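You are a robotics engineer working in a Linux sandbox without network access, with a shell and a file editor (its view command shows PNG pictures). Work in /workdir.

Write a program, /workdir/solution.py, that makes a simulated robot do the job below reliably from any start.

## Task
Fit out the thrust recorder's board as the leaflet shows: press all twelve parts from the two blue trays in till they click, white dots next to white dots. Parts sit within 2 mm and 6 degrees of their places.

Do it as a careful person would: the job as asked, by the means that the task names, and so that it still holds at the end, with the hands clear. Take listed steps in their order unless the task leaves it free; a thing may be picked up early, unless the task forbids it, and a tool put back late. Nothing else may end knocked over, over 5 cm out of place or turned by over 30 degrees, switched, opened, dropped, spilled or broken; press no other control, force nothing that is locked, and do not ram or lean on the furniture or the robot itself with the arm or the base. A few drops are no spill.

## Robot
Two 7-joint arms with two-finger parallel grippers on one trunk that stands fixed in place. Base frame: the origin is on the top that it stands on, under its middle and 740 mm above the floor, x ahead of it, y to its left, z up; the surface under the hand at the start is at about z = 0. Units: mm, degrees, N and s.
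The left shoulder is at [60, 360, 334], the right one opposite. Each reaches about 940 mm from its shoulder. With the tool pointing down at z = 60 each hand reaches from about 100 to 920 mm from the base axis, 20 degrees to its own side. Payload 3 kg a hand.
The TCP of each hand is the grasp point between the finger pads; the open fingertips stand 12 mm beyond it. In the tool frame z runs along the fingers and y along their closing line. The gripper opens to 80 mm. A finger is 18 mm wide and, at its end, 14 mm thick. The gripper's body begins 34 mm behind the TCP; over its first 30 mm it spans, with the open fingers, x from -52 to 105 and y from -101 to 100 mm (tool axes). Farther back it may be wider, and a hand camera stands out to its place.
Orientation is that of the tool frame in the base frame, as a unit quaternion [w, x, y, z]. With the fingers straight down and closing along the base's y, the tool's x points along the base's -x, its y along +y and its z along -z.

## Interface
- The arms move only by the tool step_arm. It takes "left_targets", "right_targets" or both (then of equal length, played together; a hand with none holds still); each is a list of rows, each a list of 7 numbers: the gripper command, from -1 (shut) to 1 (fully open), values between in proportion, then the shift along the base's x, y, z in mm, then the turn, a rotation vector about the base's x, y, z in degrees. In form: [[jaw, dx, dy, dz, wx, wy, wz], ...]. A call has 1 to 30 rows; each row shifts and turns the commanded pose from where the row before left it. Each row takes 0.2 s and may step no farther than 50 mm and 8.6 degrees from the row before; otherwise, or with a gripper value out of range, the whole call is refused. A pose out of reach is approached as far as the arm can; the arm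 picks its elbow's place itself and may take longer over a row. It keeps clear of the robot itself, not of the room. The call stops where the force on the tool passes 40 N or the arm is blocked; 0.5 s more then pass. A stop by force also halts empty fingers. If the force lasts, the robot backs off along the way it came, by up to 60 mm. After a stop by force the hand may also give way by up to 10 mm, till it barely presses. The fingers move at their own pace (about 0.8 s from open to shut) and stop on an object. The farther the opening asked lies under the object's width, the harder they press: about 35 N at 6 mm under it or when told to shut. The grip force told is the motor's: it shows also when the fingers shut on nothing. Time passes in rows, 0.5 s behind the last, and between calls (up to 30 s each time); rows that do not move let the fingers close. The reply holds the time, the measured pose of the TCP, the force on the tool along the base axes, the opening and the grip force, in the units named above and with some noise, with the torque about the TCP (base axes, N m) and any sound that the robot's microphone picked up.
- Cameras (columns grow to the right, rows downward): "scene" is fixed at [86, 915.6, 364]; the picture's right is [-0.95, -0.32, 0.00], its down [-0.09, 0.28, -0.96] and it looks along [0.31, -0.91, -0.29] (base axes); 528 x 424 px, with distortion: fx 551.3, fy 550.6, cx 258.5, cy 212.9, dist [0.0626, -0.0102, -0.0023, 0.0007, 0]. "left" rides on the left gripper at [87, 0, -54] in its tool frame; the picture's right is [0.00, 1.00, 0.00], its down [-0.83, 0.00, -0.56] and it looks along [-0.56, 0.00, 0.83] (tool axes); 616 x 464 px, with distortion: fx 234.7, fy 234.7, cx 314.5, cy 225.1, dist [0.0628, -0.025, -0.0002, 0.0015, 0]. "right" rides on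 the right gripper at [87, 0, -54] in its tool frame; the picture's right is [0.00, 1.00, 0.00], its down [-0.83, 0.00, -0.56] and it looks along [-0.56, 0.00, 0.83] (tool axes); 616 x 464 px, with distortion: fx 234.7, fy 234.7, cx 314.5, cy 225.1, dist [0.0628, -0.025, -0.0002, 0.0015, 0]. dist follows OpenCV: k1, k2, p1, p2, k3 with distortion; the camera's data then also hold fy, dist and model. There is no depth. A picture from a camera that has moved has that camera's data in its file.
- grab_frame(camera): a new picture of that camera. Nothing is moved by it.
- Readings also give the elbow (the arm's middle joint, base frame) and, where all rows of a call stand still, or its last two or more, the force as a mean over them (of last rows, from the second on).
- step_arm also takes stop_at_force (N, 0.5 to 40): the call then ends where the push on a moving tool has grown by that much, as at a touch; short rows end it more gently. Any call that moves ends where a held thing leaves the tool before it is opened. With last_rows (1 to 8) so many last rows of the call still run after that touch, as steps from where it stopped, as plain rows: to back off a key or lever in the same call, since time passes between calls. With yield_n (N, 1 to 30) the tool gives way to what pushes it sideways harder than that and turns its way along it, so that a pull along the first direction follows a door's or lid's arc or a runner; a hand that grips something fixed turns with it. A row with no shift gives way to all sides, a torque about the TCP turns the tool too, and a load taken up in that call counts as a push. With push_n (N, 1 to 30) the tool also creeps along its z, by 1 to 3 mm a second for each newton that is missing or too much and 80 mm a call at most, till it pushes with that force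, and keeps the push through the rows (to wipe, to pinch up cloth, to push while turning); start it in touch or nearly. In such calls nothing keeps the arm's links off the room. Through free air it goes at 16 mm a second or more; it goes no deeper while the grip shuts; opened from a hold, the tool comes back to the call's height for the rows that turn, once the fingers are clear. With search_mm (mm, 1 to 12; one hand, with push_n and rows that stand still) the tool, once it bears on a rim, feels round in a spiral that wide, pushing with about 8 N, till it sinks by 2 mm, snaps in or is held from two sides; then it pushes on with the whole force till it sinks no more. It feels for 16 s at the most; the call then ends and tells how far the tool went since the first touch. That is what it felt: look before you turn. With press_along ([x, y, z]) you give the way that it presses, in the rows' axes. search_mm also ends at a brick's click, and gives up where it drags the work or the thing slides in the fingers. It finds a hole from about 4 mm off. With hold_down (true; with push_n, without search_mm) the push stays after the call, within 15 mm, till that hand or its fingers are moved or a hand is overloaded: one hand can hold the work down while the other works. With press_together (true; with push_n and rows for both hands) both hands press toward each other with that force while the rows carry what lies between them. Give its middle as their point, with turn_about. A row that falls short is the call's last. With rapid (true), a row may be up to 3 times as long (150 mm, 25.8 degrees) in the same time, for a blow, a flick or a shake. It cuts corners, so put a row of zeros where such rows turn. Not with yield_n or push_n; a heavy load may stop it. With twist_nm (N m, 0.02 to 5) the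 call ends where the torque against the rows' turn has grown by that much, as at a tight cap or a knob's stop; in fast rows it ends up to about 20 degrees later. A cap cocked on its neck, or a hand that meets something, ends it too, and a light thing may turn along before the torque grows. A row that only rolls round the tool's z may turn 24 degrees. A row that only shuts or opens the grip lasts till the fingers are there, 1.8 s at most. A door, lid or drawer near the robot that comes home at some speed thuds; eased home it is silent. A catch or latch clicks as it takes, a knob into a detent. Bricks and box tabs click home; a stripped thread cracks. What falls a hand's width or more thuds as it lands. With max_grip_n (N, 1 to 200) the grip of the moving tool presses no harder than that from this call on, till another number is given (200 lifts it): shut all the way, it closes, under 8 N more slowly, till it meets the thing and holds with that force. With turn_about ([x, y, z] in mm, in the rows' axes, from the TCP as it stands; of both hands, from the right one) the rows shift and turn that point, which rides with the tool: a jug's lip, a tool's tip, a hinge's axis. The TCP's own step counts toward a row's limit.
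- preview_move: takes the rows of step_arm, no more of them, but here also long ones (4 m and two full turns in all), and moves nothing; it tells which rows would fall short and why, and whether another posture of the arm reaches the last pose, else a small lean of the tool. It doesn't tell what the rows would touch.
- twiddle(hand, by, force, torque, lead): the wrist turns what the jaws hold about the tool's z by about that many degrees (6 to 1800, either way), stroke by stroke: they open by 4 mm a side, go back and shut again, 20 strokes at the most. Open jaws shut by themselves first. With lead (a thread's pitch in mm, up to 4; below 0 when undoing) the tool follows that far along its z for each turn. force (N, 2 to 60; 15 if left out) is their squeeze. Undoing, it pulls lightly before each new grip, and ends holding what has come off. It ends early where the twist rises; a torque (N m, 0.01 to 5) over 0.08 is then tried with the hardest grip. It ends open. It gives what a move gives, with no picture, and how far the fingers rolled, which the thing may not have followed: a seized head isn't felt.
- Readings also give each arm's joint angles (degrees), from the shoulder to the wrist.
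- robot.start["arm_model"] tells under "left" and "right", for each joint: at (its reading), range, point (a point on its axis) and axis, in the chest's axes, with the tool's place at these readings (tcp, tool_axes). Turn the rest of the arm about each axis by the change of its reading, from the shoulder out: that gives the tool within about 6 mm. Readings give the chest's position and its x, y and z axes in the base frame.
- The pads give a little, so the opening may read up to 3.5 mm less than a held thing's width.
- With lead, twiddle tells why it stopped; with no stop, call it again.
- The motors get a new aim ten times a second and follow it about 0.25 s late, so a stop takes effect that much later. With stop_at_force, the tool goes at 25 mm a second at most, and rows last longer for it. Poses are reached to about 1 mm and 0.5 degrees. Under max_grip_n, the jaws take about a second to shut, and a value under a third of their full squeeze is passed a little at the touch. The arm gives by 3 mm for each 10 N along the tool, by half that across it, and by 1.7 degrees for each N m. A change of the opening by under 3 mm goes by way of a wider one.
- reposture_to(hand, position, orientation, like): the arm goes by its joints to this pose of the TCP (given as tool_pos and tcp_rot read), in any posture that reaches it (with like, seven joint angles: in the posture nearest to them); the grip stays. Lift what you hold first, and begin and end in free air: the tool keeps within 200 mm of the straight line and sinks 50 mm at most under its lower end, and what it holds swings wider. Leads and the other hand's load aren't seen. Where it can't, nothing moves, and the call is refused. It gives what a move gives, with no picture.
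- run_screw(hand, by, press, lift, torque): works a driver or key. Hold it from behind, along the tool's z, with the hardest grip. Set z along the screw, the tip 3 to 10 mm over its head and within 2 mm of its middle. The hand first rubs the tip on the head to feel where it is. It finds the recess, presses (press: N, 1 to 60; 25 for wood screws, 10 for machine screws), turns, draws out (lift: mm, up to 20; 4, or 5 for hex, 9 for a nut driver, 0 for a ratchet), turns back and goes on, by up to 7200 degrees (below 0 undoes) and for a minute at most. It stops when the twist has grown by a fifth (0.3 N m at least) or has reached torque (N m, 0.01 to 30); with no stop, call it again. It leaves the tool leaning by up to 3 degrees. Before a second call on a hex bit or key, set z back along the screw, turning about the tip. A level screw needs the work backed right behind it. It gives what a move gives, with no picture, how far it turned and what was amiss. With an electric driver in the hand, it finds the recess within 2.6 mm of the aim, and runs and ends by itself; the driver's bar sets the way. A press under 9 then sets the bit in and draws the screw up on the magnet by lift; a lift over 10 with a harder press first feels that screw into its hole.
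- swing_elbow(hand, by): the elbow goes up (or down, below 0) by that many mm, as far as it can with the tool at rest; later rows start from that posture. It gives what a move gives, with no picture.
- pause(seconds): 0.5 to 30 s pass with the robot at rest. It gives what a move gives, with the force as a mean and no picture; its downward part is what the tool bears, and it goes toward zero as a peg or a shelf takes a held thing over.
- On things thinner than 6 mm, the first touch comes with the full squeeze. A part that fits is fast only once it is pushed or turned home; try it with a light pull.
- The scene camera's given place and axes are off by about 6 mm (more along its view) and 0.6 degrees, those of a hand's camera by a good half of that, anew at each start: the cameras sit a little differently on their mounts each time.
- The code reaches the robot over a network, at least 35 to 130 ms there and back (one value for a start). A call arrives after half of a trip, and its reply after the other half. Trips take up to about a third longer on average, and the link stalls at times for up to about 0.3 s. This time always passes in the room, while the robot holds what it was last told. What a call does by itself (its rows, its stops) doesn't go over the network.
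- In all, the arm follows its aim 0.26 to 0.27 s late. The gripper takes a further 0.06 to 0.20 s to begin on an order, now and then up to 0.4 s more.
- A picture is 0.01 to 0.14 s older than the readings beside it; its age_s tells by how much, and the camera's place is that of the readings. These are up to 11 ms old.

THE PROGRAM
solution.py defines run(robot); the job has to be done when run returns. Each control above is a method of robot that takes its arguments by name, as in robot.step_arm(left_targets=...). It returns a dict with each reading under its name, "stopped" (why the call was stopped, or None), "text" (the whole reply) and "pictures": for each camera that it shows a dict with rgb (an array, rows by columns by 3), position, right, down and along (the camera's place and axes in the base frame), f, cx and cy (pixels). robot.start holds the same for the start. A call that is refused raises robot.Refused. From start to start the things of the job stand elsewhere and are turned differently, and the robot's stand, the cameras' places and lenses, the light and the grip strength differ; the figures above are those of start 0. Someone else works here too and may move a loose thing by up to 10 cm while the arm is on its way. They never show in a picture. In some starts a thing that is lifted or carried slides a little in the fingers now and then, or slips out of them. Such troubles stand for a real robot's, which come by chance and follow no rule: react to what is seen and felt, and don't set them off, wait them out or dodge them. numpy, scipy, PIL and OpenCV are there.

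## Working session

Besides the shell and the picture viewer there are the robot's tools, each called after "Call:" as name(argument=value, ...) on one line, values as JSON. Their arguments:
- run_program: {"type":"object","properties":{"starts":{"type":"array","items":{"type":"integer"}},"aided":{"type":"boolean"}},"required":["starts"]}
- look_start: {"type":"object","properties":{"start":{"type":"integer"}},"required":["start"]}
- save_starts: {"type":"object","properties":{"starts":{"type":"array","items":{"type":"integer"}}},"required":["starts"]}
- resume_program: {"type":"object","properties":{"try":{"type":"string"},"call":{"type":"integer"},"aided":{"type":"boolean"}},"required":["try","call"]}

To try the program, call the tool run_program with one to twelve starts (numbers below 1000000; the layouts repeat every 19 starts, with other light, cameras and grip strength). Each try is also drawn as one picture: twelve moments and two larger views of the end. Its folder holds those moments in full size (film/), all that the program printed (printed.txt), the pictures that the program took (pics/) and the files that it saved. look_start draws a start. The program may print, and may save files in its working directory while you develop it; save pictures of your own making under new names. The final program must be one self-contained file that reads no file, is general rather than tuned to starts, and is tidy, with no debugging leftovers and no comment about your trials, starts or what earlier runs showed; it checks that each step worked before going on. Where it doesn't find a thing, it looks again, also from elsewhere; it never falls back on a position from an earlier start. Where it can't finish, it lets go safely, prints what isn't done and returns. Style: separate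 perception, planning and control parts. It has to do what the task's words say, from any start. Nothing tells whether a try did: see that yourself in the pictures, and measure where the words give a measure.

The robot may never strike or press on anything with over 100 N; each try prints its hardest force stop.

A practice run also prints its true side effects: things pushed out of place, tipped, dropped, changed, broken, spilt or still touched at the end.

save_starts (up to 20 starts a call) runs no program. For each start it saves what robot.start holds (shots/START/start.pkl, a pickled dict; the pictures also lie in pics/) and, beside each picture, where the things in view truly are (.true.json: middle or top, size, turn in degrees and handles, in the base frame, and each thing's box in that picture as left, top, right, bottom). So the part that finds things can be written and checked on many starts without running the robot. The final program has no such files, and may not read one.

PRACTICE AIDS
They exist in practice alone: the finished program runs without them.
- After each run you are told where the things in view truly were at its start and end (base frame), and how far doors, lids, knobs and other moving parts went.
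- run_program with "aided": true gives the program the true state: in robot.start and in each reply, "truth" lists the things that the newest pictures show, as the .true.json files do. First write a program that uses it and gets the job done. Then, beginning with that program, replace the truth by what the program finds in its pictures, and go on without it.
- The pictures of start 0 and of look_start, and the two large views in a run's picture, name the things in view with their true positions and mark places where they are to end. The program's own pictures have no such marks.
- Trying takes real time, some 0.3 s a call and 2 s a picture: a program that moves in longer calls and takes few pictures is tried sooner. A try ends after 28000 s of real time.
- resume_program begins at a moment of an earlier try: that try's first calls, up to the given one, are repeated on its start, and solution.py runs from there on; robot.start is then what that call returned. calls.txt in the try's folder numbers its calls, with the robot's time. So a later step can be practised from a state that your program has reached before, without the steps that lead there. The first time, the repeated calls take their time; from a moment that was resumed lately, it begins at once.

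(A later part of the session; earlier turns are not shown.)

```bash
cd /workdir; cat src/d_view.py src/f_parts.py
```

```text
# ======================================================================================================================
# Perception: pictures, and fitting shapes to them
# ======================================================================================================================

def blur(image, sigma):
    return cv2.GaussianBlur(image, (0, 0), sigma, borderType=cv2.BORDER_REPLICATE).reshape(image.shape)


def grow(mask, radius):
    kernel = cv2.getStructuringElement(cv2.MORPH_ELLIPSE, (2 * radius + 1, 2 * radius + 1))
    return cv2.dilate(mask.astype(np.uint8), kernel) > 0


def fill_in(image, known):
    """The image with its unknown pixels replaced by the nearby known ones."""
    weight = known.astype(np.float32)[..., None]
    both = np.concatenate([image * weight, weight], axis=2)
    size = (both.shape[1], both.shape[0])
    wide = cv2.resize(blur(cv2.resize(both, None, fx=.25, fy=.25, interpolation=cv2.INTER_AREA), 2.), size)
    mix = blur(both, 1.5) + 3e-3 * wide + 1e-6 * both.mean((0, 1))
    return mix[..., :3] / np.maximum(mix[..., 3:], 1e-12)


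def camera_of(picture):
    u, _, vt = np.linalg.svd(np.array([picture['right'], picture['down'], picture['along']], float).T)
    return Pose(picture['position'], u @ vt)


class View:
    """A hand's picture freed of lens distortion. `eye` is the camera's pose on the tool, `clear` the usable pixels."""

    lens_maps = {}

    def __init__(self, picture, hand, tool, eye):
        self.hand, self.tool, self.camera = hand, tool, tool @ eye
        self.focal = np.array([picture['f'], picture.get('fy', picture['f'])])
        self.centre = np.array([picture['cx'], picture['cy']])
        self.size = picture['rgb'].shape[:2]
        lens = (*self.focal, *self.centre, *picture.get('dist', np.zeros(5)), *self.size)
        if lens not in self.lens_maps:
            matrix = np.array([[lens[0], 0, lens[2]], [0, lens[1], lens[3]], [0, 0, 1]])
            self.lens_maps[lens] = cv2.initUndistortRectifyMap(matrix, np.array(lens[4:9]), None, matrix,
                                                               self.size[::-1], cv2.CV_32FC1)
        across, down = self.lens_maps[lens]
        self.rgb = cv2.remap(np.ascontiguousarray(picture['rgb']), across, down, cv2.INTER_CUBIC,
                             borderMode=cv2.BORDER_REPLICATE).astype(np.float32) / 255
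        self.clear = self.whole = (across > 1) & (across < self.size[1] - 2) & (down > 1) & (down < self.size[0] - 2)

    def mounted(self, eye):
        """The same view, with the camera at another place on the tool."""
        view = copy.copy(self)
        view.camera = self.tool @ eye
        return view

    def without(self, shape, pose):
        """The same view, with a shape masked out."""
        view = copy.copy(self)
        view.clear = self.clear & ~grow(self.outline(shape, pose), 4)
        return view

    def colour_cast(self):
        """How the camera tints each colour, judged by the table, which must fill much of the view."""
        hues = (self.rgb + 1e-3) / (self.rgb[..., 1:2] + 1e-3) / WOOD_HUE
        return np.median(hues[self.clear & (abs(np.log(hues)) < .25).all(2)], axis=0)

    def unmasked(self):
        view = copy.copy(self)
        view.clear = self.whole
        return view

    def depth(self, points):
        return (np.asarray(points, float) - self.camera.p) @ self.camera.R[:, 2]

    def project(self, points):
        local = (np.asarray(points, float) - self.camera.p) @ self.camera.R
        return local[..., :2] / np.maximum(local[..., 2:], 1.) * self.focal + self.centre

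    def rays(self, pixels):
        """Directions through the pixels, scaled to a depth of one."""
        flat = (np.asarray(pixels, float) - self.centre) / self.focal
        return np.concatenate([flat, np.ones(flat.shape[:-1] + (1,))], axis=-1) @ self.camera.R.T

    def on_level(self, pixels, z):
        rays = self.rays(pixels)
        return self.camera.p + rays * ((z - self.camera.p[2]) / np.minimum(rays[..., 2:], -1e-3))

    def sees(self, points):
        """Which of the points fall on usable pixels."""
        u, v = np.moveaxis(np.round(self.project(points)).astype(int), -1, 0)
        inside = (self.depth(points) > 20) & (u >= 0) & (u < self.size[1]) & (v >= 0) & (v < self.size[0])
        return inside & self.clear[np.clip(v, 0, self.size[0] - 1), np.clip(u, 0, self.size[1] - 1)]

    def outline(self, shape, pose):
        """The pixels that a shape covers."""
        mask = np.zeros(self.size, np.uint8)
        for low, high in zip(shape.low, shape.high):
            corners = pose(list(itertools.product(*zip(low, high))))
            corners = corners[self.depth(corners) > 5]
            if len(corners) > 2:
                pixels = np.clip(self.project(corners), -9000, 9000)
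                cv2.fillConvexPoly(mask, cv2.convexHull(np.round(pixels).astype(np.int32)), 1)
        return mask > 0


class Patch:
    """The piece of a view round one shape. It compares the picture with a drawing of the shape at a given pose."""

    SOFTNESS = .85
    OUTLIER = .07

    def __init__(self, view, shape, pose, margin=12, hidden=None):
        self.view, self.shape = view, shape
        corners = pose(shape.box)
        pixels = view.project(corners)
        self.origin = np.maximum(np.floor(pixels.min(0)) - margin, 0).astype(int)
        end = np.minimum(np.ceil(pixels.max(0)) + margin, view.size[::-1]).astype(int)
        self.usable = bool(view.depth(corners).min() > 20 and (end - self.origin).min() > min(margin, 12) + 4)
        if self.usable:
            self.window = np.s_[self.origin[1]:end[1], self.origin[0]:end[0]]
            self.image = view.rgb[self.window]
            self.clear = view.clear[self.window] & (True if hidden is None else ~hidden[self.window])
            self.size = self.clear.shape
            self.usable = self.clear.mean() > .15

    def draw(self, pose, fine=1):
        pixels = self.view.project(pose(self.shape.corners)) - self.origin
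        return self.shape.draw(pixels, pose.inv()(self.view.camera.p), self.size, fine)

    def cover(self, pose, fine=4):
        """The shades that are in view, and for each how much of each pixel it covers."""
        canvas = self.draw(pose, fine)
        rows, columns = np.nonzero(canvas)
        numbers = canvas[rows, columns]
        shades = np.flatnonzero(np.bincount(numbers, minlength=1))
        cells = ((rows // fine) * self.size[1] + columns // fine) * len(shades) + np.searchsorted(shades, numbers)
        counts = np.bincount(cells, minlength=self.clear.size * len(shades))
        return shades - 1, counts.reshape(*self.size, len(shades)).astype(np.float32) / fine ** 2

    def compare(self, pose, coarse=0., fine=4):
        """Paints the drawing in the colours that suit the picture best; gives what is left over and the edges."""
        shades, cover = self.cover(pose, fine)
        if not len(shades):
            return None
        behind = fill_in(self.image, self.clear & ~grow(cover.sum(2) > .2, 2 + int(coarse)))
        image = blur(self.image, coarse) if coarse else self.image
        cover = blur(cover, np.hypot(self.SOFTNESS, coarse))
        alpha = cover.sum(2)
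        used = (alpha > .01) & ~grow(~self.clear, 1 + int(coarse))
        weights, own = cover[used], (image - (1 - alpha[..., None]) * behind)[used]
        mean = (weights.T @ image[used] + 1e-3) / (weights.sum(0)[:, None] + 2e-3)
        colours = np.linalg.solve(weights.T @ weights + .2 * np.eye(len(shades)), weights.T @ own + .2 * mean)
        painted = cover @ np.clip(colours, 0, 1).astype(np.float32)
        edges = [np.gradient(painted, axis=k)[used] - np.gradient(alpha, axis=k)[used][:, None] * behind[used]
                 for k in (1, 0)]
        return used, own - painted[used], edges

    def unlikeness(self, pose):
        """Grows where the picture is blotchy inside the drawing's faces, and falls where it changes at their edges."""
        cover, image = blur(self.cover(pose, 3)[1], self.SOFTNESS), np.log(self.image + .1)
        inside = cover.sum(2) > .9
        if not inside.any():
            return np.inf
        weights, own = cover[inside], image[inside]
        colours = np.linalg.solve(weights.T @ weights + .05 * np.eye(weights.shape[1]),
                                  weights.T @ own + .05 * own.mean(0))
        blotches = np.log1p(((own - weights @ colours) ** 2).sum(1) / .1 ** 2).mean()
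        slopes = np.array(np.gradient(cover, axis=(0, 1)))
        normals = np.take_along_axis(slopes, np.hypot(*slopes).argmax(2)[None, ..., None], 3)
        edges = np.hypot(*normals)[..., 0] + 1e-9
        changes = np.linalg.norm((np.gradient(image, axis=(0, 1)) * normals).sum(0), axis=2) / edges
        return float(blotches - .8 * np.average(np.log1p(changes / .03), weights=edges))

    def surface(self, pose, rays):
        """Roughly where rays meet the shape, or pass it: their first points on the boxes round its solids."""
        eye, local = pose.inv()(self.view.camera.p), rays @ pose.R
        bulky = np.argsort(-np.prod(self.shape.high - self.shape.low, axis=1))[:4]
        steps = 1 / np.where(abs(local) < 1e-6, 1e-6, local)[:, None]
        one, two = (self.shape.low[bulky] - eye) * steps, (self.shape.high[bulky] - eye) * steps
        enter, leave = np.minimum(one, two).max(2), np.maximum(one, two).min(2)
        miss = np.maximum(enter - leave, 0)
        best = np.argmin(enter + 100 * miss, axis=1)
        depth = np.take_along_axis(enter - miss / 2, best[:, None], 1)
        span = self.view.depth(pose(self.shape.box))
        return self.view.camera.p + rays * np.clip(depth, span.min(), span.max())

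    def equations(self, pose, coarse=0.):
        """Normal equations for the twist of the shape that would make the drawing match the picture better."""
        compared = self.compare(pose, coarse, 2 if coarse else 4)
        if compared is None:
            return np.zeros((6, 6)), np.zeros(6)
        used, rest, (du, dv) = compared
        sharp = (du ** 2 + dv ** 2).sum(1) > 1e-4 / (1 + coarse) ** 2
        rest, du, dv = rest[sharp], du[sharp], dv[sharp]
        pixels = np.argwhere(used)[sharp, ::-1] + self.origin
        view = self.view
        points = self.surface(pose, view.rays(pixels))
        flat, axes = (pixels - view.centre) / view.focal, view.camera.R.T
        flows = [(axes[k] - flat[:, k:k + 1] * axes[2]) * (view.focal[k] / view.depth(points))[:, None] for k in (0, 1)]
        flows = [np.c_[flow, np.radians(np.cross(points - pose.p, flow))] for flow in flows]
        slopes = -(du[:, :, None] * flows[0][:, None] + dv[:, :, None] * flows[1][:, None])
        trust = 1 / np.sqrt(1 + (rest ** 2).sum(1) / self.OUTLIER ** 2) / .1 ** 2
        weighted = (slopes * trust[:, None, None]).reshape(-1, 6)
        return weighted.T @ slopes.reshape(-1, 6), weighted.T @ rest.ravel()

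    def guarded_equations(self, pose, coarse=0.):
        """The same, allowing for the shape being a little untrue: above all, one view says little about distance."""
        matrix, pull = self.equations(pose, coarse)
        middle = pose(self.shape.middle)
        ray, doubt, lever = middle - self.view.camera.p, np.diag([.1] * 3 + [1.] * 3) ** 2, np.eye(6)
        doubt[:3, :3] += np.outer(ray, ray) * .025 ** 2
        lever[:3, 3:] = np.radians(skew(middle - pose.p))
        damping = np.linalg.inv(np.eye(6) + matrix @ lever @ doubt @ lever.T)
        return damping @ matrix, damping @ pull


COARSE_TO_FINE = (2., 2., 2., 1., 1., 0., 0., 0., 0.)
FINE = (1., 0., 0., 0.)
FLAT = np.array([1, 1, 0, 0, 0, 1.])


def align(patches, pose, slack, steps=COARSE_TO_FINE, axes=np.eye(3)):
    """Moves a pose till its drawings match the patches. Slack is how far it may be off, along and about the axes."""
    frame = np.kron(np.eye(2), axes)
    stiffness = frame @ np.diag(1 / np.maximum(slack, 1e-3) ** 2) @ frame.T
    start = pose
    for coarse in steps:
        sums = [patch.guarded_equations(pose, coarse) for patch in patches if patch.usable]
        matrix = stiffness + sum(s[0] for s in sums)
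        step = np.linalg.solve(matrix, stiffness @ pose.twist_to(start) + sum(s[1] for s in sums))
        pose = pose.nudged(1.3 * step / max(1, norm(step[:3]) / 2, norm(step[3:]) / 8))
    return pose


# ======================================================================================================================
# Perception: a close look at a part
# ======================================================================================================================

def in_plain_light(view, hidden):
    """A view as it would be in even light, judged by the table and the trays where they are not hidden."""
    red, green, blue = np.moveaxis(view.rgb + 1e-3, -1, 0)
    wood = (1.1 * green < red) & (red < 1.6 * green) & (.45 * green < blue) & (blue < .85 * green)
    tray = (1.2 * red < blue) & (blue < 1.9 * red) & (1.1 * red < green) & (1.04 * green < blue)
    weight = (((wood | tray) & view.clear & ~hidden) + 1e-4).astype(np.float32)
    level = green / np.where(tray, PAINTS['tray'].colour[1], PAINTS['wood'].colour[1]).astype(np.float32)
    sums = cv2.resize(np.dstack([level * weight, weight]), None, fx=.125, fy=.125, interpolation=cv2.INTER_AREA)
    sums = blur(sums, 3.) + .03 * blur(sums, 12.)
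    plain = copy.copy(view)
    plain.rgb = view.rgb / cv2.resize(sums[..., 0] / sums[..., 1], view.size[::-1])[..., None]
    return plain


def rests(kind):
    """The ways in which a part may lie, each with how unlikely it is: on its pins, a side, an end or its head."""
    upright, head = (np.eye(3), 0.), (rot(X * 180), 1.)
    if kind.is_flat:
        return [upright, head] + [(rot(X * 85 * sign), 2.) for sign in (1, -1)]
    if kind.is_round:
        return [upright, head, (rot(X * 90), .5)] + [(rot(X * 37 * sign), 1.) for sign in (1, -1) if kind is BUZZER]
    signs = (1, -1) if kind.key == 360 else (1,)
    return [upright, head] + [(rot(axis * 90 * sign), odds) for axis, odds in ((X, 0.), (Y, 1.)) for sign in signs]


def lowest(kind, pose):
    """The height of a part's lowest point."""
    return float(pose(kind.shape.corners)[:, 2].min())


class Evidence:
    """For the pixels of a patch, how much better each material explains them than what is known to be there."""

    FLOOR = .3

    def __init__(self, patch, known):
        self.patch, self.view, self.maps = patch, patch.view, {}
        self.ground = sum(PAINTS[name].likelihood(patch.image) for name in ('wood', 'tray')) / 2
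        for shape, pose in known:
            for material, mask in self.masks(shape, pose).items():
                near = grow(mask, 2)
                self.ground[near] = np.maximum(self.ground[near], PAINTS[material].likelihood(patch.image[near]))

    def masks(self, shape, pose):
        """For each material of a shape, the pixels that it covers."""
        if self.view.depth(pose(shape.box)).min() < 20:
            return {}
        self.patch.shape = shape
        names = sorted(set(shape.materials))
        canvas = np.array([0] + [names.index(name) + 1 for name in shape.materials], np.uint8)[self.patch.draw(pose)]
        seen = np.flatnonzero(np.bincount(canvas.ravel()))
        return {names[number - 1]: canvas == number for number in seen if number}

    def of(self, material):
        if material not in self.maps:
            odds = (PAINTS[material].likelihood(self.patch.image) + self.FLOOR) / (self.ground + self.FLOOR)
            self.maps[material] = (np.log(odds) * self.patch.clear * (material != 'pin')).astype(np.float32)
        return self.maps[material]

    def scores(self, shape, pose, reach):
        """The evidence for a shape at a pose, for each shift of its drawing by up to so many pixels."""
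        total = np.zeros((2 * reach + 1,) * 2, np.float32)
        for material, mask in self.masks(shape, pose).items():
            x, y, width, height = cv2.boundingRect(mask.astype(np.uint8))
            field = np.pad(self.of(material), reach)[y:y + height + 2 * reach, x:x + width + 2 * reach]
            total += cv2.matchTemplate(field, mask[y:y + height, x:x + width].astype(np.float32), cv2.TM_CCORR)
        return total

    def marks(self, kind, pose):
        """The evidence for white dots and dark holes, in light or shade: how they differ from the face round them."""
        masks, total = self.masks(kind.shape, pose), 0.
        for material, measure in (('dot', self.patch.image.min(2) + .03), ('hole', 1 / (self.patch.image.max(2) + .03))):
            if material in masks and kind.colour in masks:
                mark = masks[material] & self.patch.clear
                ring = masks[kind.colour] & grow(mark, 3) & ~grow(mark, 1)
                if ring.any():
                    total += float(np.clip(np.log(measure[mark] / np.median(measure[ring])) / .04 - 3, -5, 10).sum())
        return total

    def comb(self, shape, pose):
        """The evidence for a few pins, which mirror all colours: how they stand out from the gaps between them."""
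        pins, *gaps = (self.masks(shape, pose @ Pose(shift * X)).get('pin') for shift in (0, 2.55, -2.55))
        if pins is None or any(gap is None for gap in gaps):
            return 0.
        step = self.patch.image[pins].mean(0) - np.mean([self.patch.image[gap].mean(0) for gap in gaps], axis=0)
        return float(pins.sum() * min(norm(step) / .02, 8))

    def details(self, kind, pose):
        """The evidence for those small things that tell which way round a part is."""
        return self.marks(kind, pose) + (kind in (PLUG, BUZZER) and self.comb(kind.shape, pose))


def gather(views, place, radius, known):
    """The evidence round a place in each of the views that show it."""
    room = Shape([block('', 0, 0, 2 * radius, 2 * radius, -14, 18)])
    return [Evidence(patch, known) for patch in (Patch(view, room, Pose(place), 4) for view in views) if patch.usable]


def weigh(clues, kind, pose):
    """The evidence for a part at a pose: in all, and for each pixel that it covers."""
    layers = [clue.of(material)[mask & clue.patch.clear] for clue in clues
              for material, mask in clue.masks(kind.shape, pose).items()]
    total = float(sum(layer.sum() for layer in layers))
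    return total + sum(clue.details(kind, pose) for clue in clues), total / max(sum(layer.size for layer in layers), 100)


def fit_part(kind, views, pose, slack, steps=COARSE_TO_FINE, axes=np.eye(3)):
    return align([Patch(view, kind.shape, pose) for view in views], pose, np.array(slack, float), steps, axes)


def rough_poses(kind, clues, place, floor, reach):
    """For every way of lying and every turn, the best place near the given one; the likeliest first."""
    shape, span = kind.shape, np.arange(-reach, reach + .1, .7)
    offsets = np.stack(np.meshgrid(span, span, [0, 2, 4, 6.5, 9, 12]), -1).reshape(-1, 3)
    guesses = []
    for rest, odds in rests(kind):
        middle = np.array([*place[:2], floor - lowest(kind, Pose(-rest @ shape.middle, rest))])
        shifts = [np.round(clue.view.project(middle + offsets) - clue.view.project(middle)).astype(int) for clue in clues]
        for yaw in range(0, kind.key if abs(rest[2, 2]) > .5 else 360, 12):
            turn = rot(Z * yaw) @ rest
            pose, total = Pose(middle - turn @ shape.middle, turn), 0
            for clue, shift in zip(clues, shifts):
                most = abs(shift).max()
                total = total + clue.scores(shape, pose, most)[shift[:, 1] + most, shift[:, 0] + most]
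            guesses.append((total.max() * (1 - .03 * odds), odds, pose.shifted(offsets[total.argmax()])))
    return sorted(guesses, key=first, reverse=True)


def likely_starts(kind, clues, place, floor, reach):
    """The few likeliest rough poses that are quite unlike each other, with how unlikely each way of lying is."""
    starts = []
    for _, odds, pose in rough_poses(kind, clues, place, floor, reach):
        if len(starts) < 6 - 2 * kind.is_round and all(kind.turn_of_outline(pose, other) > 35 for _, other in starts):
            starts.append((odds, pose))
    if kind.is_round:
        odds, pose = starts[0]
        starts.append((odds, pose @ Pose(2 * kind.body.mean(0), rot(X * 180))))
    return starts


def best_roll(kind, clues, pose):
    """The turn about its own axis that brings a part's dot and pins to where the views show them."""
    return max((Pose(R=rot(Z * roll)) for roll in range(0, kind.key, 10 if kind.is_round else 180)),
               key=lambda turn: sum(clue.details(kind, pose @ turn) for clue in clues))


Finding = collections.namedtuple('Finding', 'kind pose strength margin')


def recognise(kinds, views, place, floor, known, reach=7):
    """Which of the kinds lies near a place, and how, by views in plain light. None if none of them does.

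    The finding's strength is its evidence for each pixel, its margin the share by which it beats any other reading.
    """
    clues = gather(views, [*place[:2], floor + 10], max(kind.radius for kind in kinds) + reach, known)
    if len(clues) < min(len(views), 2):
        return None
    found = []
    for kind in kinds:
        for odds, pose in likely_starts(kind, clues, place, floor, reach):
            pose = fit_part(kind, views, pose, [4, 4, 3, .1, .1, 8], (2., 1., 1., 0., 0., 0.))
            if kind is BUZZER:
                pose = pose @ best_roll(kind, clues, pose)
            found.append((weigh(clues, kind, pose)[0] * (1 - .03 * odds), odds, kind, pose))
    for _, odds, kind, pose in sorted(found, key=first, reverse=True)[:3]:
        tilted = fit_part(kind, views, pose, [4, 4, 4, 15, 15, 8])
        if norm(pose.twist_to(tilted)[3:5]) > 7 + 8 * kind.is_round:
            found.append((weigh(clues, kind, tilted)[0] * (.98 - .03 * odds), odds, kind, tilted))
    evidence, _, kind, pose = max(found, key=first)
    rival = max([0] + [one[0] for one in found if one[2] is not kind or kind.turn_of_outline(one[3], pose) > 45])
    pose = fit_part(kind, views, pose, [4, 4, 3, .1, .1, 30], FINE)
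    strength = min(weigh([clue], kind, pose)[1] for clue in clues)
    return Finding(kind, pose, strength, 1 - rival / evidence) if strength > .6 else None


def refit(kind, views, pose, known, slack):
    """A part's pose by new views, given a close one; and the strength of the evidence for it in the last view."""
    pose = fit_part(kind, views, pose, slack)
    return pose, weigh(gather(views[-1:], pose(kind.shape.middle), kind.radius + 3, known), kind, pose)[1]


def slid_to_fit(kind, views, pose, direction, reach):
    """A pose slid along a direction to where the views show the part. Fingers beside the part don't mislead this."""
    patches = [patch for patch in (Patch(view, kind.shape, pose, 28) for view in views) if patch.usable]
    clues = gather(views, pose(kind.shape.middle), kind.radius + reach, ())

    def misfit(slide):
        slid = pose.shifted(slide * direction)
        return (sum(patch.unlikeness(slid) + .02 * abs(slide) for patch in patches)
                - .4 * sum(weigh([clue], kind, slid)[1] for clue in clues))

    return pose.shifted(direction * min(sorted(np.arange(-reach, reach + .1, .5), key=abs), key=misfit))


def buzzer_spin(view, pose):
    """How far the buzzer is turned from a pose, by the line from the hole in its top to its dot; 0 if they don't show."""
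    pitch = .15
    grid = np.stack(np.meshgrid(*[np.arange(-60, 61) * pitch] * 2, [15.05]), -1)[:, :, 0]
    radius = np.linalg.norm(grid[..., :2], axis=2)
    light = np.log(cv2.remap(view.rgb.min(2), np.float32(view.project(pose(grid))), None, cv2.INTER_CUBIC).clip(0) + .03)
    light = np.clip(light - np.median(light[radius < 5.5]), -.05, .55)
    hole, dot = (blur(light, .6 * size / pitch) - blur(light, 1.3 * size / pitch) for size in (1.2, 1.75))

    def likeness(spin):
        shift = np.c_[np.eye(2), -(rot(Z * spin) @ BUZZER_DOT)[:2] / pitch]
        return np.sqrt((hole.clip(0) * cv2.warpAffine(dot, shift, dot.shape).clip(0))[radius < 2.5].max())

    spin = max(range(-48, 49), key=likeness)
    return spin if likeness(spin) > .1 else 0


def spun_to_fit(view, pose):
    """The held buzzer's pose, turned toward what a view shows. Seen aslant, its dot tells most on the near side."""
    spin = buzzer_spin(view, pose)
    doubt = 1.6 if angle_between(BUZZER_DOT, pose.inv()(view.camera.p) * FLAT[:3]) < 60 else 3.5
    return pose @ Pose(R=rot(Z * spin * (1 if abs(spin) > 2.5 * doubt else 4 / (4 + doubt ** 2))))


def fit_grip(view, kind, grip, side, is_sideways):
    """A held part's pose in the tool's frame, given the one it had and the side that it is held from.

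    One view tells little about distance, so the part is taken to have slid only up or down, or else only sideways.
    """
    pose = view.tool @ grip
    up, line = pose.R @ side, view.tool.R[:, 1]
    axes = np.array([np.cross(line, up), line, up]).T
    way, slack = (axes[:, 0], [1, 1, .1]) if is_sideways else (up, [.1, 1, 1])
    pose = fit_part(kind, [view], slid_to_fit(kind, [view], pose, way, 6), slack + [.3, .3, 1], (0.,) * 4, axes)
    return view.tool.inv() @ (spun_to_fit(view, pose) if kind is BUZZER and side[2] > .7 else pose)


def fit_offered(kind, givers_view, views, pose):
    """A part that one hand holds out, by that hand's view and the other's views of its top.

    Gives its pose, the turn about its axis that puts its dot right, and the evidence for that dot. The cameras face
    each other, so the edges tell little about its place along the line between them.
    """
    ray = unit(pose(kind.shape.middle) - givers_view.camera.p)
    pose = fit_part(kind, [givers_view] + views, slid_to_fit(kind, views, pose, ray, 6), [2, 2, .2, 1.5, 1.5, 1.5],
                    (1., 1., 0., 0., 0., 0.), least_turn(Z, ray))
    clues = gather(views, pose(kind.shape.middle), kind.radius + 3, ())
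    facing = best_roll(kind, clues, pose)
    if kind.is_round:
        facing = pose.inv() @ fit_part(kind, views, pose @ facing, [.01, .01, .01, .01, .01, 10], FINE, pose.R)
    return pose, facing, sum(clue.marks(kind, pose @ facing) for clue in clues)
```

```bash
cd /workdir; cat src/s_scout.py
```

```text
# ======================================================================================================================
# Control: looking about
# ======================================================================================================================

class Scout:
    """Takes the cameras to where they are needed and keeps the scene up to date."""

    SURE_LIKENESS, LEAST_LIKENESS = .32, .2

    def __init__(self, hands, scene):
        self.hands, self.scene = hands, scene
        self.has_bearings, self.missed_at = False, []
        self.search_shifts, self.survey_shifts = (itertools.cycle(VIEW_SHIFTS) for _ in range(2))

    def view_from(self, hand, poses):
        """A view from the first of the poses that the hand can get to, in a list; an empty one if it gets to none."""
        for pose in poses:
            if self.hands.reaches(hand, pose) and self.hands.try_travel(self.hands.engage(hand), pose, room=4.):
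                return [self.hands.arms[hand].look()]
        return []

    def views_from_above(self, places):
        """Views from above places (y, x): first by the hand that is at work, then by the other; each from the middle out."""
        side = side_of(self.hands.active)
        return [view for y, x in sorted(places, key=lambda place: (side * place[0] <= 0, abs(place[0])))
                for view in self.view_from('left' if y > 0 else 'right', overhead_poses(y, x))]

    def plain(self, view):
        return in_plain_light(view, view.outline(BOARD_BASE, self.scene.board))

    def look_at(self, place, misfit, hands):
        """A close view of a place, from the direction with the least misfit that one of the hands can manage; or None."""
        tools = {hand: self.hands.arms[hand].pose for hand in hands}
        liked = min(hands, key=lambda hand: easiest_strain(hand, place) + .5 * (hand != self.hands.active))
        for hand, pose in itertools.islice(close_poses(self.scene, tools, place, misfit, liked), 60):
            for view in self.view_from(hand, [pose]):
                return self.plain(view)
        return None

    def spot_board(self, views):
        """Searches views from above for the board; tells whether one shows it clearly."""
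        likeness, board = max((search_board(view, self.scene.seated) for view in views), key=first, default=(0, None))
        if likeness > (self.LEAST_LIKENESS + self.SURE_LIKENESS) / 2:
            self.scene.board = board
        return likeness > self.SURE_LIKENESS

    def get_bearings(self):
        """Finds the board and the leaflet, and by the board each camera's true place on its hand."""
        self.scene.board, views = None, []
        for places in search_places(next(self.search_shifts)):
            views += self.views_from_above(places)
            if self.spot_board(views):
                break
        if self.scene.board is None:
            raise Setback('the board is nowhere to be seen')
        self.scene.note_leaflet(Overview(views, self.scene.board), np.array([15, 28, 15]))
        self.scene.note_room(self.scene.board.p[1] - 600, self.scene.board.p[1] + 600)
        for hand in (self.hands.active, other_hand(self.hands.active)):
            self.calibrate(hand)
        self.has_bearings = True

    def calibrate(self, hand):
        arm = self.hands.arms[hand]
        for _ in range(3):
            views = [view for poses in calibration_poses(hand, self.scene.board) for view in self.view_from(hand, poses)]
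            table_z = self.feel_table_height(arm)
            if len(views) >= 3 and abs(table_z) < 3:
                eye, board, misfit = calibrate(views, arm.eye, self.scene.board.at_height(table_z))
                if misfit < 2:
                    arm.eye, arm.table_z, self.scene.board = eye, board.p[2], board
                    return
            self.spot_board(self.view_from(hand, overhead_poses(self.scene.board.p[1])))
        raise Setback(f'the views of the {hand} camera do not agree')

    def feel_table_height(self, arm):
        """The table's height as this arm has it, by a light touch on the empty socket in the middle of the board."""
        socket = min(SOCKETS, key=lambda socket: norm(socket.seat.p))
        arm.set_opening(0)
        for tool in pushing_tools(self.scene, socket, arm.name, SOCKET_Z):
            if self.hands.try_travel(arm, *way_down(tool)):
                arm.follow(approach(tool)[:1], 15.)
                arm.feel(-22 * Z, 3., 1.2)
                arm.play(arm.still(2))
                height = arm.pose.p[2] - FINGER_REACH - SOCKET_Z
                arm.leave()
                return height
        return 0.

    def survey(self):
        """Looks the whole table over."""
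        views = self.views_from_above(survey_places(self.scene.board.p[1], next(self.survey_shifts)))
        if len(views) < 3:
            raise Setback('the table cannot be surveyed')
        near = sorted(views, key=lambda view: norm(view.camera.p - self.scene.board.p))[:2]
        if not (self.follow_board(near[0]) or self.spot_board(near)):
            self.spot_board(views)
        self.scene.note_all(Overview(views, self.scene.board))

    def follow_board(self, view):
        """Refines the board's pose by a view; tells whether the view shows it about where it was."""
        likeness, board = track_board(view, self.scene.board, self.scene.seated)
        is_there = likeness > (self.LEAST_LIKENESS if norm(self.scene.board.twist_to(board)) < 3 else self.SURE_LIKENESS)
        if is_there:
            table_z = self.hands.arms[view.hand].table_z
            self.scene.board = fit_board(view, board.at_height(table_z), self.scene.seated)[0]
        return is_there

    def find(self, kind):
        """A loose part of a kind, looked at closely. If none is where the survey had one, the table is surveyed anew."""
        def rank(part):
            is_on_board = self.scene.floor_at(part.place) > DECK_Z / 2
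            return len(part.kinds) > 2, not part.is_likely, not is_on_board, part.pose is None

        for is_fresh in (False, True):
            if is_fresh:
                self.survey()
                self.scene.allow_for_tumbled(kind)
            for part in sorted(self.scene.parts, key=rank):
                if kind in part.kinds and part in self.scene.parts and not part.views and (is_fresh or part.is_likely):
                    self.examine(part)
                if part.views and part.kind is kind:
                    self.examine_round(part)
                    if part in self.scene.parts:
                        return part
        raise Setback(f'no {kind.name} is to be seen')

    def examine_round(self, part):
        """Looks closely at whatever lies so near a part that the fingers could meet it."""
        for other in list(self.scene.parts):
            if other in self.scene.parts and other.pose is None and other.is_likely and other.boxes().gap(part.boxes(), 30) < 25:
                self.examine(other)

    def examine(self, part):
        """Finds what a part is and how it lies, and the same for its neighbours. If nothing is there, it is struck off."""
        scene, hands, place = self.scene, list(SHOULDERS), part.place
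        taken, views, finding = [], [], None
        while len(taken) < (4 if finding else 2) and len(views) < (2 if finding and finding.margin > .03 else 3):
            view = self.look_at(place, new_angle_on(place, finding, taken), hands)
            if view is None:
                break
            taken, hands = taken + [view], [view.hand]
            better = recognise(part.kinds, views + [view], place, scene.floor_at(place), scene.known(part), 7 if finding else 10)
            if better:
                views, finding, place = views + [view], better, better.pose(better.kind.shape.middle)
        if len(views) < 2:
            scene.parts.remove(part)
            return
        scene.note_part(part, finding, views)
        for other in list(scene.parts):
            if other in scene.parts and other.pose is None and other.is_likely and norm(other.place - part.place) < 70:
                finding = recognise(other.kinds, views, other.place, scene.floor_at(other.place), scene.known())
                if finding:
                    scene.note_part(other, finding, [])

    def confirm(self, part, arm):
        """Makes sure, from just above a part, that it is still there; and finds its pose as this arm has it.

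        A part that was missed like this before, and then was found at the same place again, is only hidden from here.
        """
        views = [view for view in part.views if view.hand == arm.name] + [self.plain(arm.look())]
        pose, strength = refit(part.kind, views, part.pose, self.scene.known(part), [2, 2, .3, .1, .1, 2])
        if strength > .5 and norm(pose.p - part.pose.p) < 5:
            part.identify(part.kind, pose, views)
        elif all(norm(part.place - place) > 3 for place in self.missed_at):
            self.missed_at.append(part.place)
            part.forget()
            raise Setback(f'the {part.kind.name} is not seen where it was')

    def check_grip(self, arm, is_sideways=False):
        """Finds how the held part sits in the hand now. Gives the view, without the part."""
        view, load = arm.look(), arm.load
        load.grip = fit_grip(view.unmasked(), load.kind, load.grip, load.hold.side, is_sideways)
        return view.without(load.kind.shape, view.tool @ load.grip)

    def views_of_offered(self, arm, tool):
        """Takes a hand to just short of a pose at which it can take a part from the other. Gives two views on the way."""
        if self.hands.try_travel(arm, tool @ STAND_OFF, tool @ LOOK_CLOSE):
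            self.hands.try_hop(arm, tool @ LOOK_ASKANCE, room=3.)
            view = arm.look()
            if arm.try_gliding([[tool @ BACK_OFF, tool @ LOOK_CLOSE]]):
                return [view.unmasked(), arm.look().unmasked()]
        raise Setback(f'the {arm.name} hand cannot get at what the other holds out')

    def shows_seated(self, view, socket):
        pose, known = self.scene.board @ socket.seat, self.scene.known(socket)
        found, strength = refit(socket.kind, [view], pose, known, [2, 2, .3, .1, .1, 3])
        return strength > 0 and self.scene.is_at_seat(socket.kind, found, socket)

    def sees_seated(self, hand, socket, views):
        """Whether one of the views shows a part in its socket. In doubt the hand looks from further sides."""
        if any(self.shows_seated(view, socket) for view in views):
            return True
        place, taken = self.scene.board(socket.seat.p), views[-1:]
        while len(taken) < 3:
            view = self.look_at(place, new_angle_on(place, None, taken), [hand])
            if view is None:
                break
            self.follow_board(view)
            if self.shows_seated(view, socket):
                return True
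            taken.append(view)
        return False

    def views_of_board(self, hand):
        """Finds the board anew, and gives close views of it from two sides."""
        self.spot_board(self.view_from(hand, overhead_poses(self.scene.board.p[1])))
        views = [view for poses in calibration_poses(hand, self.scene.board)[:2] for view in self.view_from(hand, poses)]
        return [self.plain(view) for view in views if self.follow_board(view)]
```

```bash
cd /workdir; cat src/t_job.py
```

```text
# ======================================================================================================================
# Control: the job
# ======================================================================================================================

# For each kind: how high over its seat it meets the socket, the step to press by and the most force. Under the knob
# there is a push button, so it gets the lightest touch.
PRESSES = {kind: (SHAFT_Z - kind.seat_z, .8, 6.) if kind is KNOB else (PIN_LENGTH, 1.2, 19.) for kind in KINDS}


class Fitter:
    """Fits the parts in the leaflet's order."""

    MOST_STEPS = 20  # for one socket
    HOVER_Z = 46.
    # For each new grip on a part, the presses to try: whether it is taken to have slid sideways, and the aim's offset.
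    AIMS = (((False, 0, 0), (True, 0, 0), (False, 0, 0)),
            ((False, 0, 0), (False, 1.5, 0), (False, -1.5, 0)),
            ((False, 0, 0), (False, 0, 1.2), (False, 0, -1.2)))

    def __init__(self, robot):
        self.robot, self.scene = robot, Scene()
        self.hands = Hands(robot, self.scene)
        self.scout = Scout(self.hands, self.scene)
        self.failed_tools, self.must_take_stock = [], True
        self.steps, self.misses, self.moves = (collections.Counter() for _ in range(3))

    def waiting(self):
        return [socket for socket in SOCKETS if socket not in self.scene.seated]

    def work(self):
        """Goes on step by step. After a setback, or if a part is heard to pop out, it first takes stock."""
        self.hands.rise()
        while True:
            label = self.waiting()[0].label if self.waiting() else 'the last look'
            self.steps[label] += 1
            if self.steps[label] > self.MOST_STEPS:
                raise Setback(f'giving up on {label}')
            try:
                if self.must_take_stock or self.hands.sounds['pop']:
                    self.take_stock()
                if self.waiting():
                    self.advance(self.waiting()[0])
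                else:
                    self.inspect()
                    self.hands.park_both()
                    return
            except (Setback, self.robot.Refused) as setback:
                print(f'{label}: {setback}')
                self.must_take_stock = True

    def take_stock(self):
        self.make_safe()
        if not self.scout.has_bearings:
            self.scout.get_bearings()
        if self.hands.sounds['pop']:
            self.inspect()
        self.scout.survey()
        self.must_take_stock = False

    def inspect(self):
        """Makes sure that all the parts that went in still are."""
        arm, pops = self.hands.engage(self.hands.active), self.hands.sounds['pop']
        views = self.scout.views_of_board(arm.name)
        for socket in list(self.scene.seated):
            self.check_seated(arm, socket, views, not pops)
        self.hands.sounds['pop'] -= pops

    def advance(self, socket):
        """Seats a part, or else brings it a step nearer to that."""
        part = self.scout.find(socket.kind)
        if self.scene.is_at_seat(part.kind, part.pose, socket) and not self.misses[socket] % 2:
            self.misses[socket] += 1
            self.scene.parts.remove(part)
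            self.scene.seated.append(socket)
            self.check_seated(self.hands.engage(self.hands.active), socket, part.views, False)
            return
        if stands_on_edge(part):
            ways = [self.try_dragging]
        elif upper_side(part.kind, part.pose)[2] > .7:
            ways = [self.try_directly, self.try_moving, self.try_dragging]
        elif stands_on_end(part) and self.moves[socket]:
            ways = [self.try_by_handover, self.try_dragging, self.try_moving]
        else:
            ways = [self.try_by_handover, self.try_moving, self.try_dragging]
        for _ in range(2):
            if any(way(part, socket) for way in ways):
                return
            self.failed_tools.clear()
            self.hands.park_both()
        raise Setback(f'there is no way to take the {part.kind.name}')

    def can_reach(self, hand, tool, *later):
        """Whether a hand has not yet failed at a pose, and can come down to it and to the later poses."""
        gaps = [tool.twist_to(other) for name, other in self.failed_tools if name == hand]
        return (all(norm(gap[:3]) > 2.5 or norm(gap[3:]) > 10 for gap in gaps)
                and all(self.hands.reaches(hand, *way_down(pose)) for pose in (tool, *later)))

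    def get_above(self, hand, tool, opening):
        """Takes a hand, open so far, to just short of a pose; tells whether there was a way."""
        arm = self.hands.engage(hand)
        arm.set_opening(opening)
        self.failed_tools.append((hand, tool))
        return self.hands.try_travel(arm, *way_down(tool))

    def try_directly(self, part, socket):
        for hand, hold, end in direct_plans(self.scene, part, socket, self.hands.active):
            tool = part.pose @ hold.tool
            if self.can_reach(hand, tool, end) and self.get_above(hand, tool, hold.opening):
                self.seat(self.pick(hand, part, hold), socket)
                return True
        return False

    def try_by_handover(self, part, socket):
        for hand, giver, taker, meeting, ends in handover_plans(self.scene, part, socket):
            other, tool = self.hands.arms[other_hand(hand)], part.pose @ giver.tool
            if (self.can_reach(hand, tool) and all(self.can_reach(other.name, end) for end in ends)
                    and self.hands.reaches(hand, meeting @ giver.tool, meeting @ giver.tool @ BACK_OFF)
                    and self.hands.reaches(other.name, meeting @ taker.tool @ STAND_OFF, meeting @ taker.tool)
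                    and self.get_above(hand, tool, giver.opening)):
                self.hand_over(self.pick(hand, part, giver), other, taker, meeting)
                if seat_choices(self.scene, socket, other.name, other.load.grip, taker.letting_go):
                    self.seat(other, socket)
                else:
                    self.put_down(other)
                return True
        return False

    def try_moving(self, part, socket):
        for hand, hold in move_plans(self.scene, part):
            tool = part.pose @ hold.tool
            rests = itertools.islice(resting_tools(self.scene, hand, tool, part.kind, hold.tool.inv(), hold), 0, 8, 2)
            if (self.can_reach(hand, tool) and any(self.can_reach(hand, rest) for rest in rests)
                    and self.get_above(hand, tool, hold.opening)):
                self.put_down(self.pick(hand, part, hold))
                self.moves[socket] += 1
                return True
        return False

    def try_dragging(self, part, _):
        for hand, opening, tool, shift in drag_plans(self.scene, part):
            if self.can_reach(hand, tool) and self.get_above(hand, tool, opening):
                self.drag(self.hands.arms[hand], part, part.pose.inv() @ tool, shift)
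                self.scout.survey()
                return True
        return False

    def pick(self, hand, part, hold):
        """Takes the part that the hand is above. If a finger lands on something, it comes in a little to one side."""
        arm = self.hands.arms[hand]
        for aside in (0, 1.3, -1.3):
            self.scout.confirm(part, arm)
            if arm.ease_in(part.pose @ hold.tool @ Pose(aside * Y), -Z, 12., 5.) < 2:
                arm.grip(part.kind, part.pose, hold)
                arm.load.origins.append(arm.pose)
                self.scene.parts.remove(part)
                self.must_take_stock |= arm.lift_free(self.scene.obstacles())
                self.failed_tools.pop()
                arm.leave()
                return arm
            arm.follow(approach(part.pose @ hold.tool), 14., 2)
        raise Setback(f'the fingers met something above the {part.kind.name}')

    def drag(self, arm, part, touch, shift):
        """Sets the fingertips on the part that the hand is above, at a pose in its frame, and draws it along."""
        if not stands_on_edge(part):  # else the fingers hide it
            self.scout.confirm(part, arm)
        arm.ease_in((part.pose @ touch).shifted(-3 * Z), -Z, 12., 3.)
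        arm.rub(shift, 2. if stands_on_end(part) else 5.)
        arm.leave()

    def hand_over(self, one, other, taker, meeting):
        """One hand holds its part up at the meeting pose, and the other takes it by the top."""
        tool = meeting @ one.load.grip.inv()
        if not self.hands.try_travel(one, tool, tool @ BACK_OFF):
            raise Setback(f'the {one.name} hand cannot hold the {one.load.kind.name} out')
        givers_view = self.scout.check_grip(one).unmasked()
        kind, pose = one.load.kind, one.pose @ one.load.grip
        other.set_opening(taker.opening + 2)
        views = self.scout.views_of_offered(other, pose @ taker.tool)
        pose, facing, dot = fit_offered(kind, givers_view, views, pose)
        if kind.key == 360 and dot < 250:
            raise Setback(f'the {kind.name} does not show its dot to the {other.name} hand')
        tool = pose @ taker.tool
        if other.ease_in(tool, tool.R[:, 2], 8., 3.) > 2.5:
            raise Setback(f'the {other.name} hand met something before the {kind.name}')
        other.grip(kind, pose, taker)
        other.load.grip = other.load.grip @ facing
        one.release(8)
        one.follow([one.pose @ BACK_OFF], 15.)
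        other.play(other.still(1))
        self.hands.engage(other.name)

    def hover(self, arm, socket):
        """Brings the held part over its socket. Gives the seat, in the board's frame, that it is lined up with."""
        scene, load = self.scene, arm.load
        for _, seat in seat_choices(scene, socket, arm.name, load.grip, load.hold.letting_go, arm.pose)[:6]:
            goal = scene.board @ seat
            if self.hands.try_travel(arm, goal.at_height(self.HOVER_Z) @ load.grip.inv(), goal @ load.grip.inv()):
                return seat
        raise Setback(f'the {load.kind.name} cannot be brought to its socket as it is held')

    def line_up(self, arm, socket, is_sideways):
        """Hovers till one view shows both the part and the board where they are taken to be. Gives the seat."""
        for _ in range(5):
            seat = self.hover(arm, socket)
            planned = self.scene.board @ seat @ arm.load.grip.inv()
            if not self.scout.follow_board(self.scout.check_grip(arm, is_sideways)):
                self.scout.spot_board(self.scout.view_from(arm.name, overhead_poses(self.scene.board.p[1])))
                continue
            change = planned.twist_to(self.scene.board @ seat @ arm.load.grip.inv())
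            if norm(change[:3]) < 3 and norm(change[3:]) < 3:
                return seat
        raise Setback(f'the {socket.kind.name} could not be lined up with its socket')

    def seat(self, arm, socket):
        """Presses the held part home. If it misses, it is lined up anew; after a new grip also a little to one side."""
        kind, load, taken = socket.kind, arm.load, arm.load.grip.p
        for is_sideways, along, across in self.AIMS[self.misses[socket] % len(self.AIMS)]:
            load.grip = Pose(taken, load.grip.R)
            seat = self.line_up(arm, socket, is_sideways)
            goal = self.scene.board @ seat @ load.grip.inv()
            has_clicked, height = arm.press(goal.shifted(rot(Z * yaw_of(goal)) @ [along, across, 0]), *PRESSES[kind])
            if has_clicked or arm.is_held_down():
                self.let_go_of_seated(arm, socket, has_clicked and height < 2.5)
                return
            arm.follow([arm.pose.at_height(goal.p[2] + self.HOVER_Z - kind.seat_z)], 8.)
        self.misses[socket] += 1
        raise Setback(f'the {kind.name} does not go in as it is held')

    def let_go_of_seated(self, arm, socket, has_clicked):
        """Lets go of a part in its socket and checks on it. The buzzer also goes in askew; then it must be taken anew."""
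        arm.release()
        arm.leave()
        self.scene.tried.add(socket)
        view, seat = self.scout.plain(arm.look()), self.scene.board @ socket.seat
        spin = buzzer_spin(view, seat) if socket.kind is BUZZER else 0
        if abs(spin) > MOST_TURN:
            print('the buzzer has gone in askew and is taken out again')
            self.scene.parts.insert(0, Part((BUZZER,), seat.p))
            self.scene.parts[0].identify(BUZZER, seat @ Pose(R=rot(Z * spin)), [view])
        else:
            self.scene.seated.append(socket)
            self.check_seated(arm, socket, [view], has_clicked)

    def check_seated(self, arm, socket, views, has_clicked):
        """A part counts as home by two of three signs: it clicked, it is seen there, it is felt at the right height.

        The knob is bright metal on bright metal and is not to be pressed without need, so its click is enough.
        """
        is_seen = has_clicked and socket.kind is KNOB or self.scout.sees_seated(arm.name, socket, views)
        if not (has_clicked and is_seen):
            clicks_now, height = self.push_home(arm, socket)
            is_felt = -1.8 < height < 1
            if (has_clicked or clicks_now) + (is_seen or is_felt and socket.kind is KNOB) + is_felt < 2:
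                self.scene.seated.remove(socket)
                raise Setback(f'the {socket.kind.name} has not stayed in its socket')

    def push_home(self, arm, socket):
        """Presses on the part in a socket with the shut fingertips. Tells whether it clicked and how high it stands."""
        kind = socket.kind
        arm.set_opening(0)
        for tool in pushing_tools(self.scene, socket, arm.name, kind.seat_z + kind.height_in_the_middle):
            if self.hands.try_travel(arm, *way_down(tool)):
                outcome = arm.press(tool, *PRESSES[kind])
                arm.leave()
                return outcome
        return False, np.inf

    def put_down(self, arm):
        """Lowers the held part till it touches the table or a tray, at a place with room round it, and lets it go."""
        self.hands.engage(arm.name)
        load = arm.load
        goals = resting_tools(self.scene, arm.name, arm.pose, load.kind, load.grip, load.hold)
        if not any(self.hands.try_travel(arm, *way_down(goal)) for goal in itertools.chain(goals, load.origins)):
            raise Setback(f'there is no room to put the {load.kind.name} down')
        self.scout.check_grip(arm)
        arm.follow([arm.pose.shifted(-26 * unit(Z - arm.pose.R[:, 2]))], 15.)
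        arm.feel(-24 * Z, 3.)
        self.scene.parts.insert(0, Part((load.kind,), (arm.pose @ load.grip)(load.kind.shape.middle)))
        arm.release(2)
        arm.leave()

    def make_safe(self):
        """Draws the hands back from whatever they are at, puts down what they hold and parks them."""
        arms = sorted(self.hands.arms.values(), key=lambda arm: arm.load is not None)
        for arm, other in zip(arms, arms[::-1]):
            if arm.body.at(arm.pose).gap(other.body.at(other.pose), 40.) < 40:
                arm.follow([arm.pose @ Pose(-90 * Z)], 15.)
            elif arm.body.at(arm.pose).bottom() < self.HOVER_Z - 8:
                arm.leave()
        for arm in arms:
            if arm.load:
                self.put_down(arm)
        self.hands.park_both()

    def give_up(self):
        for _ in range(3):
            try:
                self.make_safe()
                return
            except (Setback, self.robot.Refused) as setback:
                print(f'while letting go: {setback}')


def run(robot):
    fitter = Fitter(robot)
    try:
        fitter.work()
    except (Setback, robot.Refused) as setback:
        print(setback)
        fitter.give_up()
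    left = [socket.label for socket in fitter.waiting()]
    print(f'not done: {", ".join(left)}' if left else 'all twelve parts are in')
```

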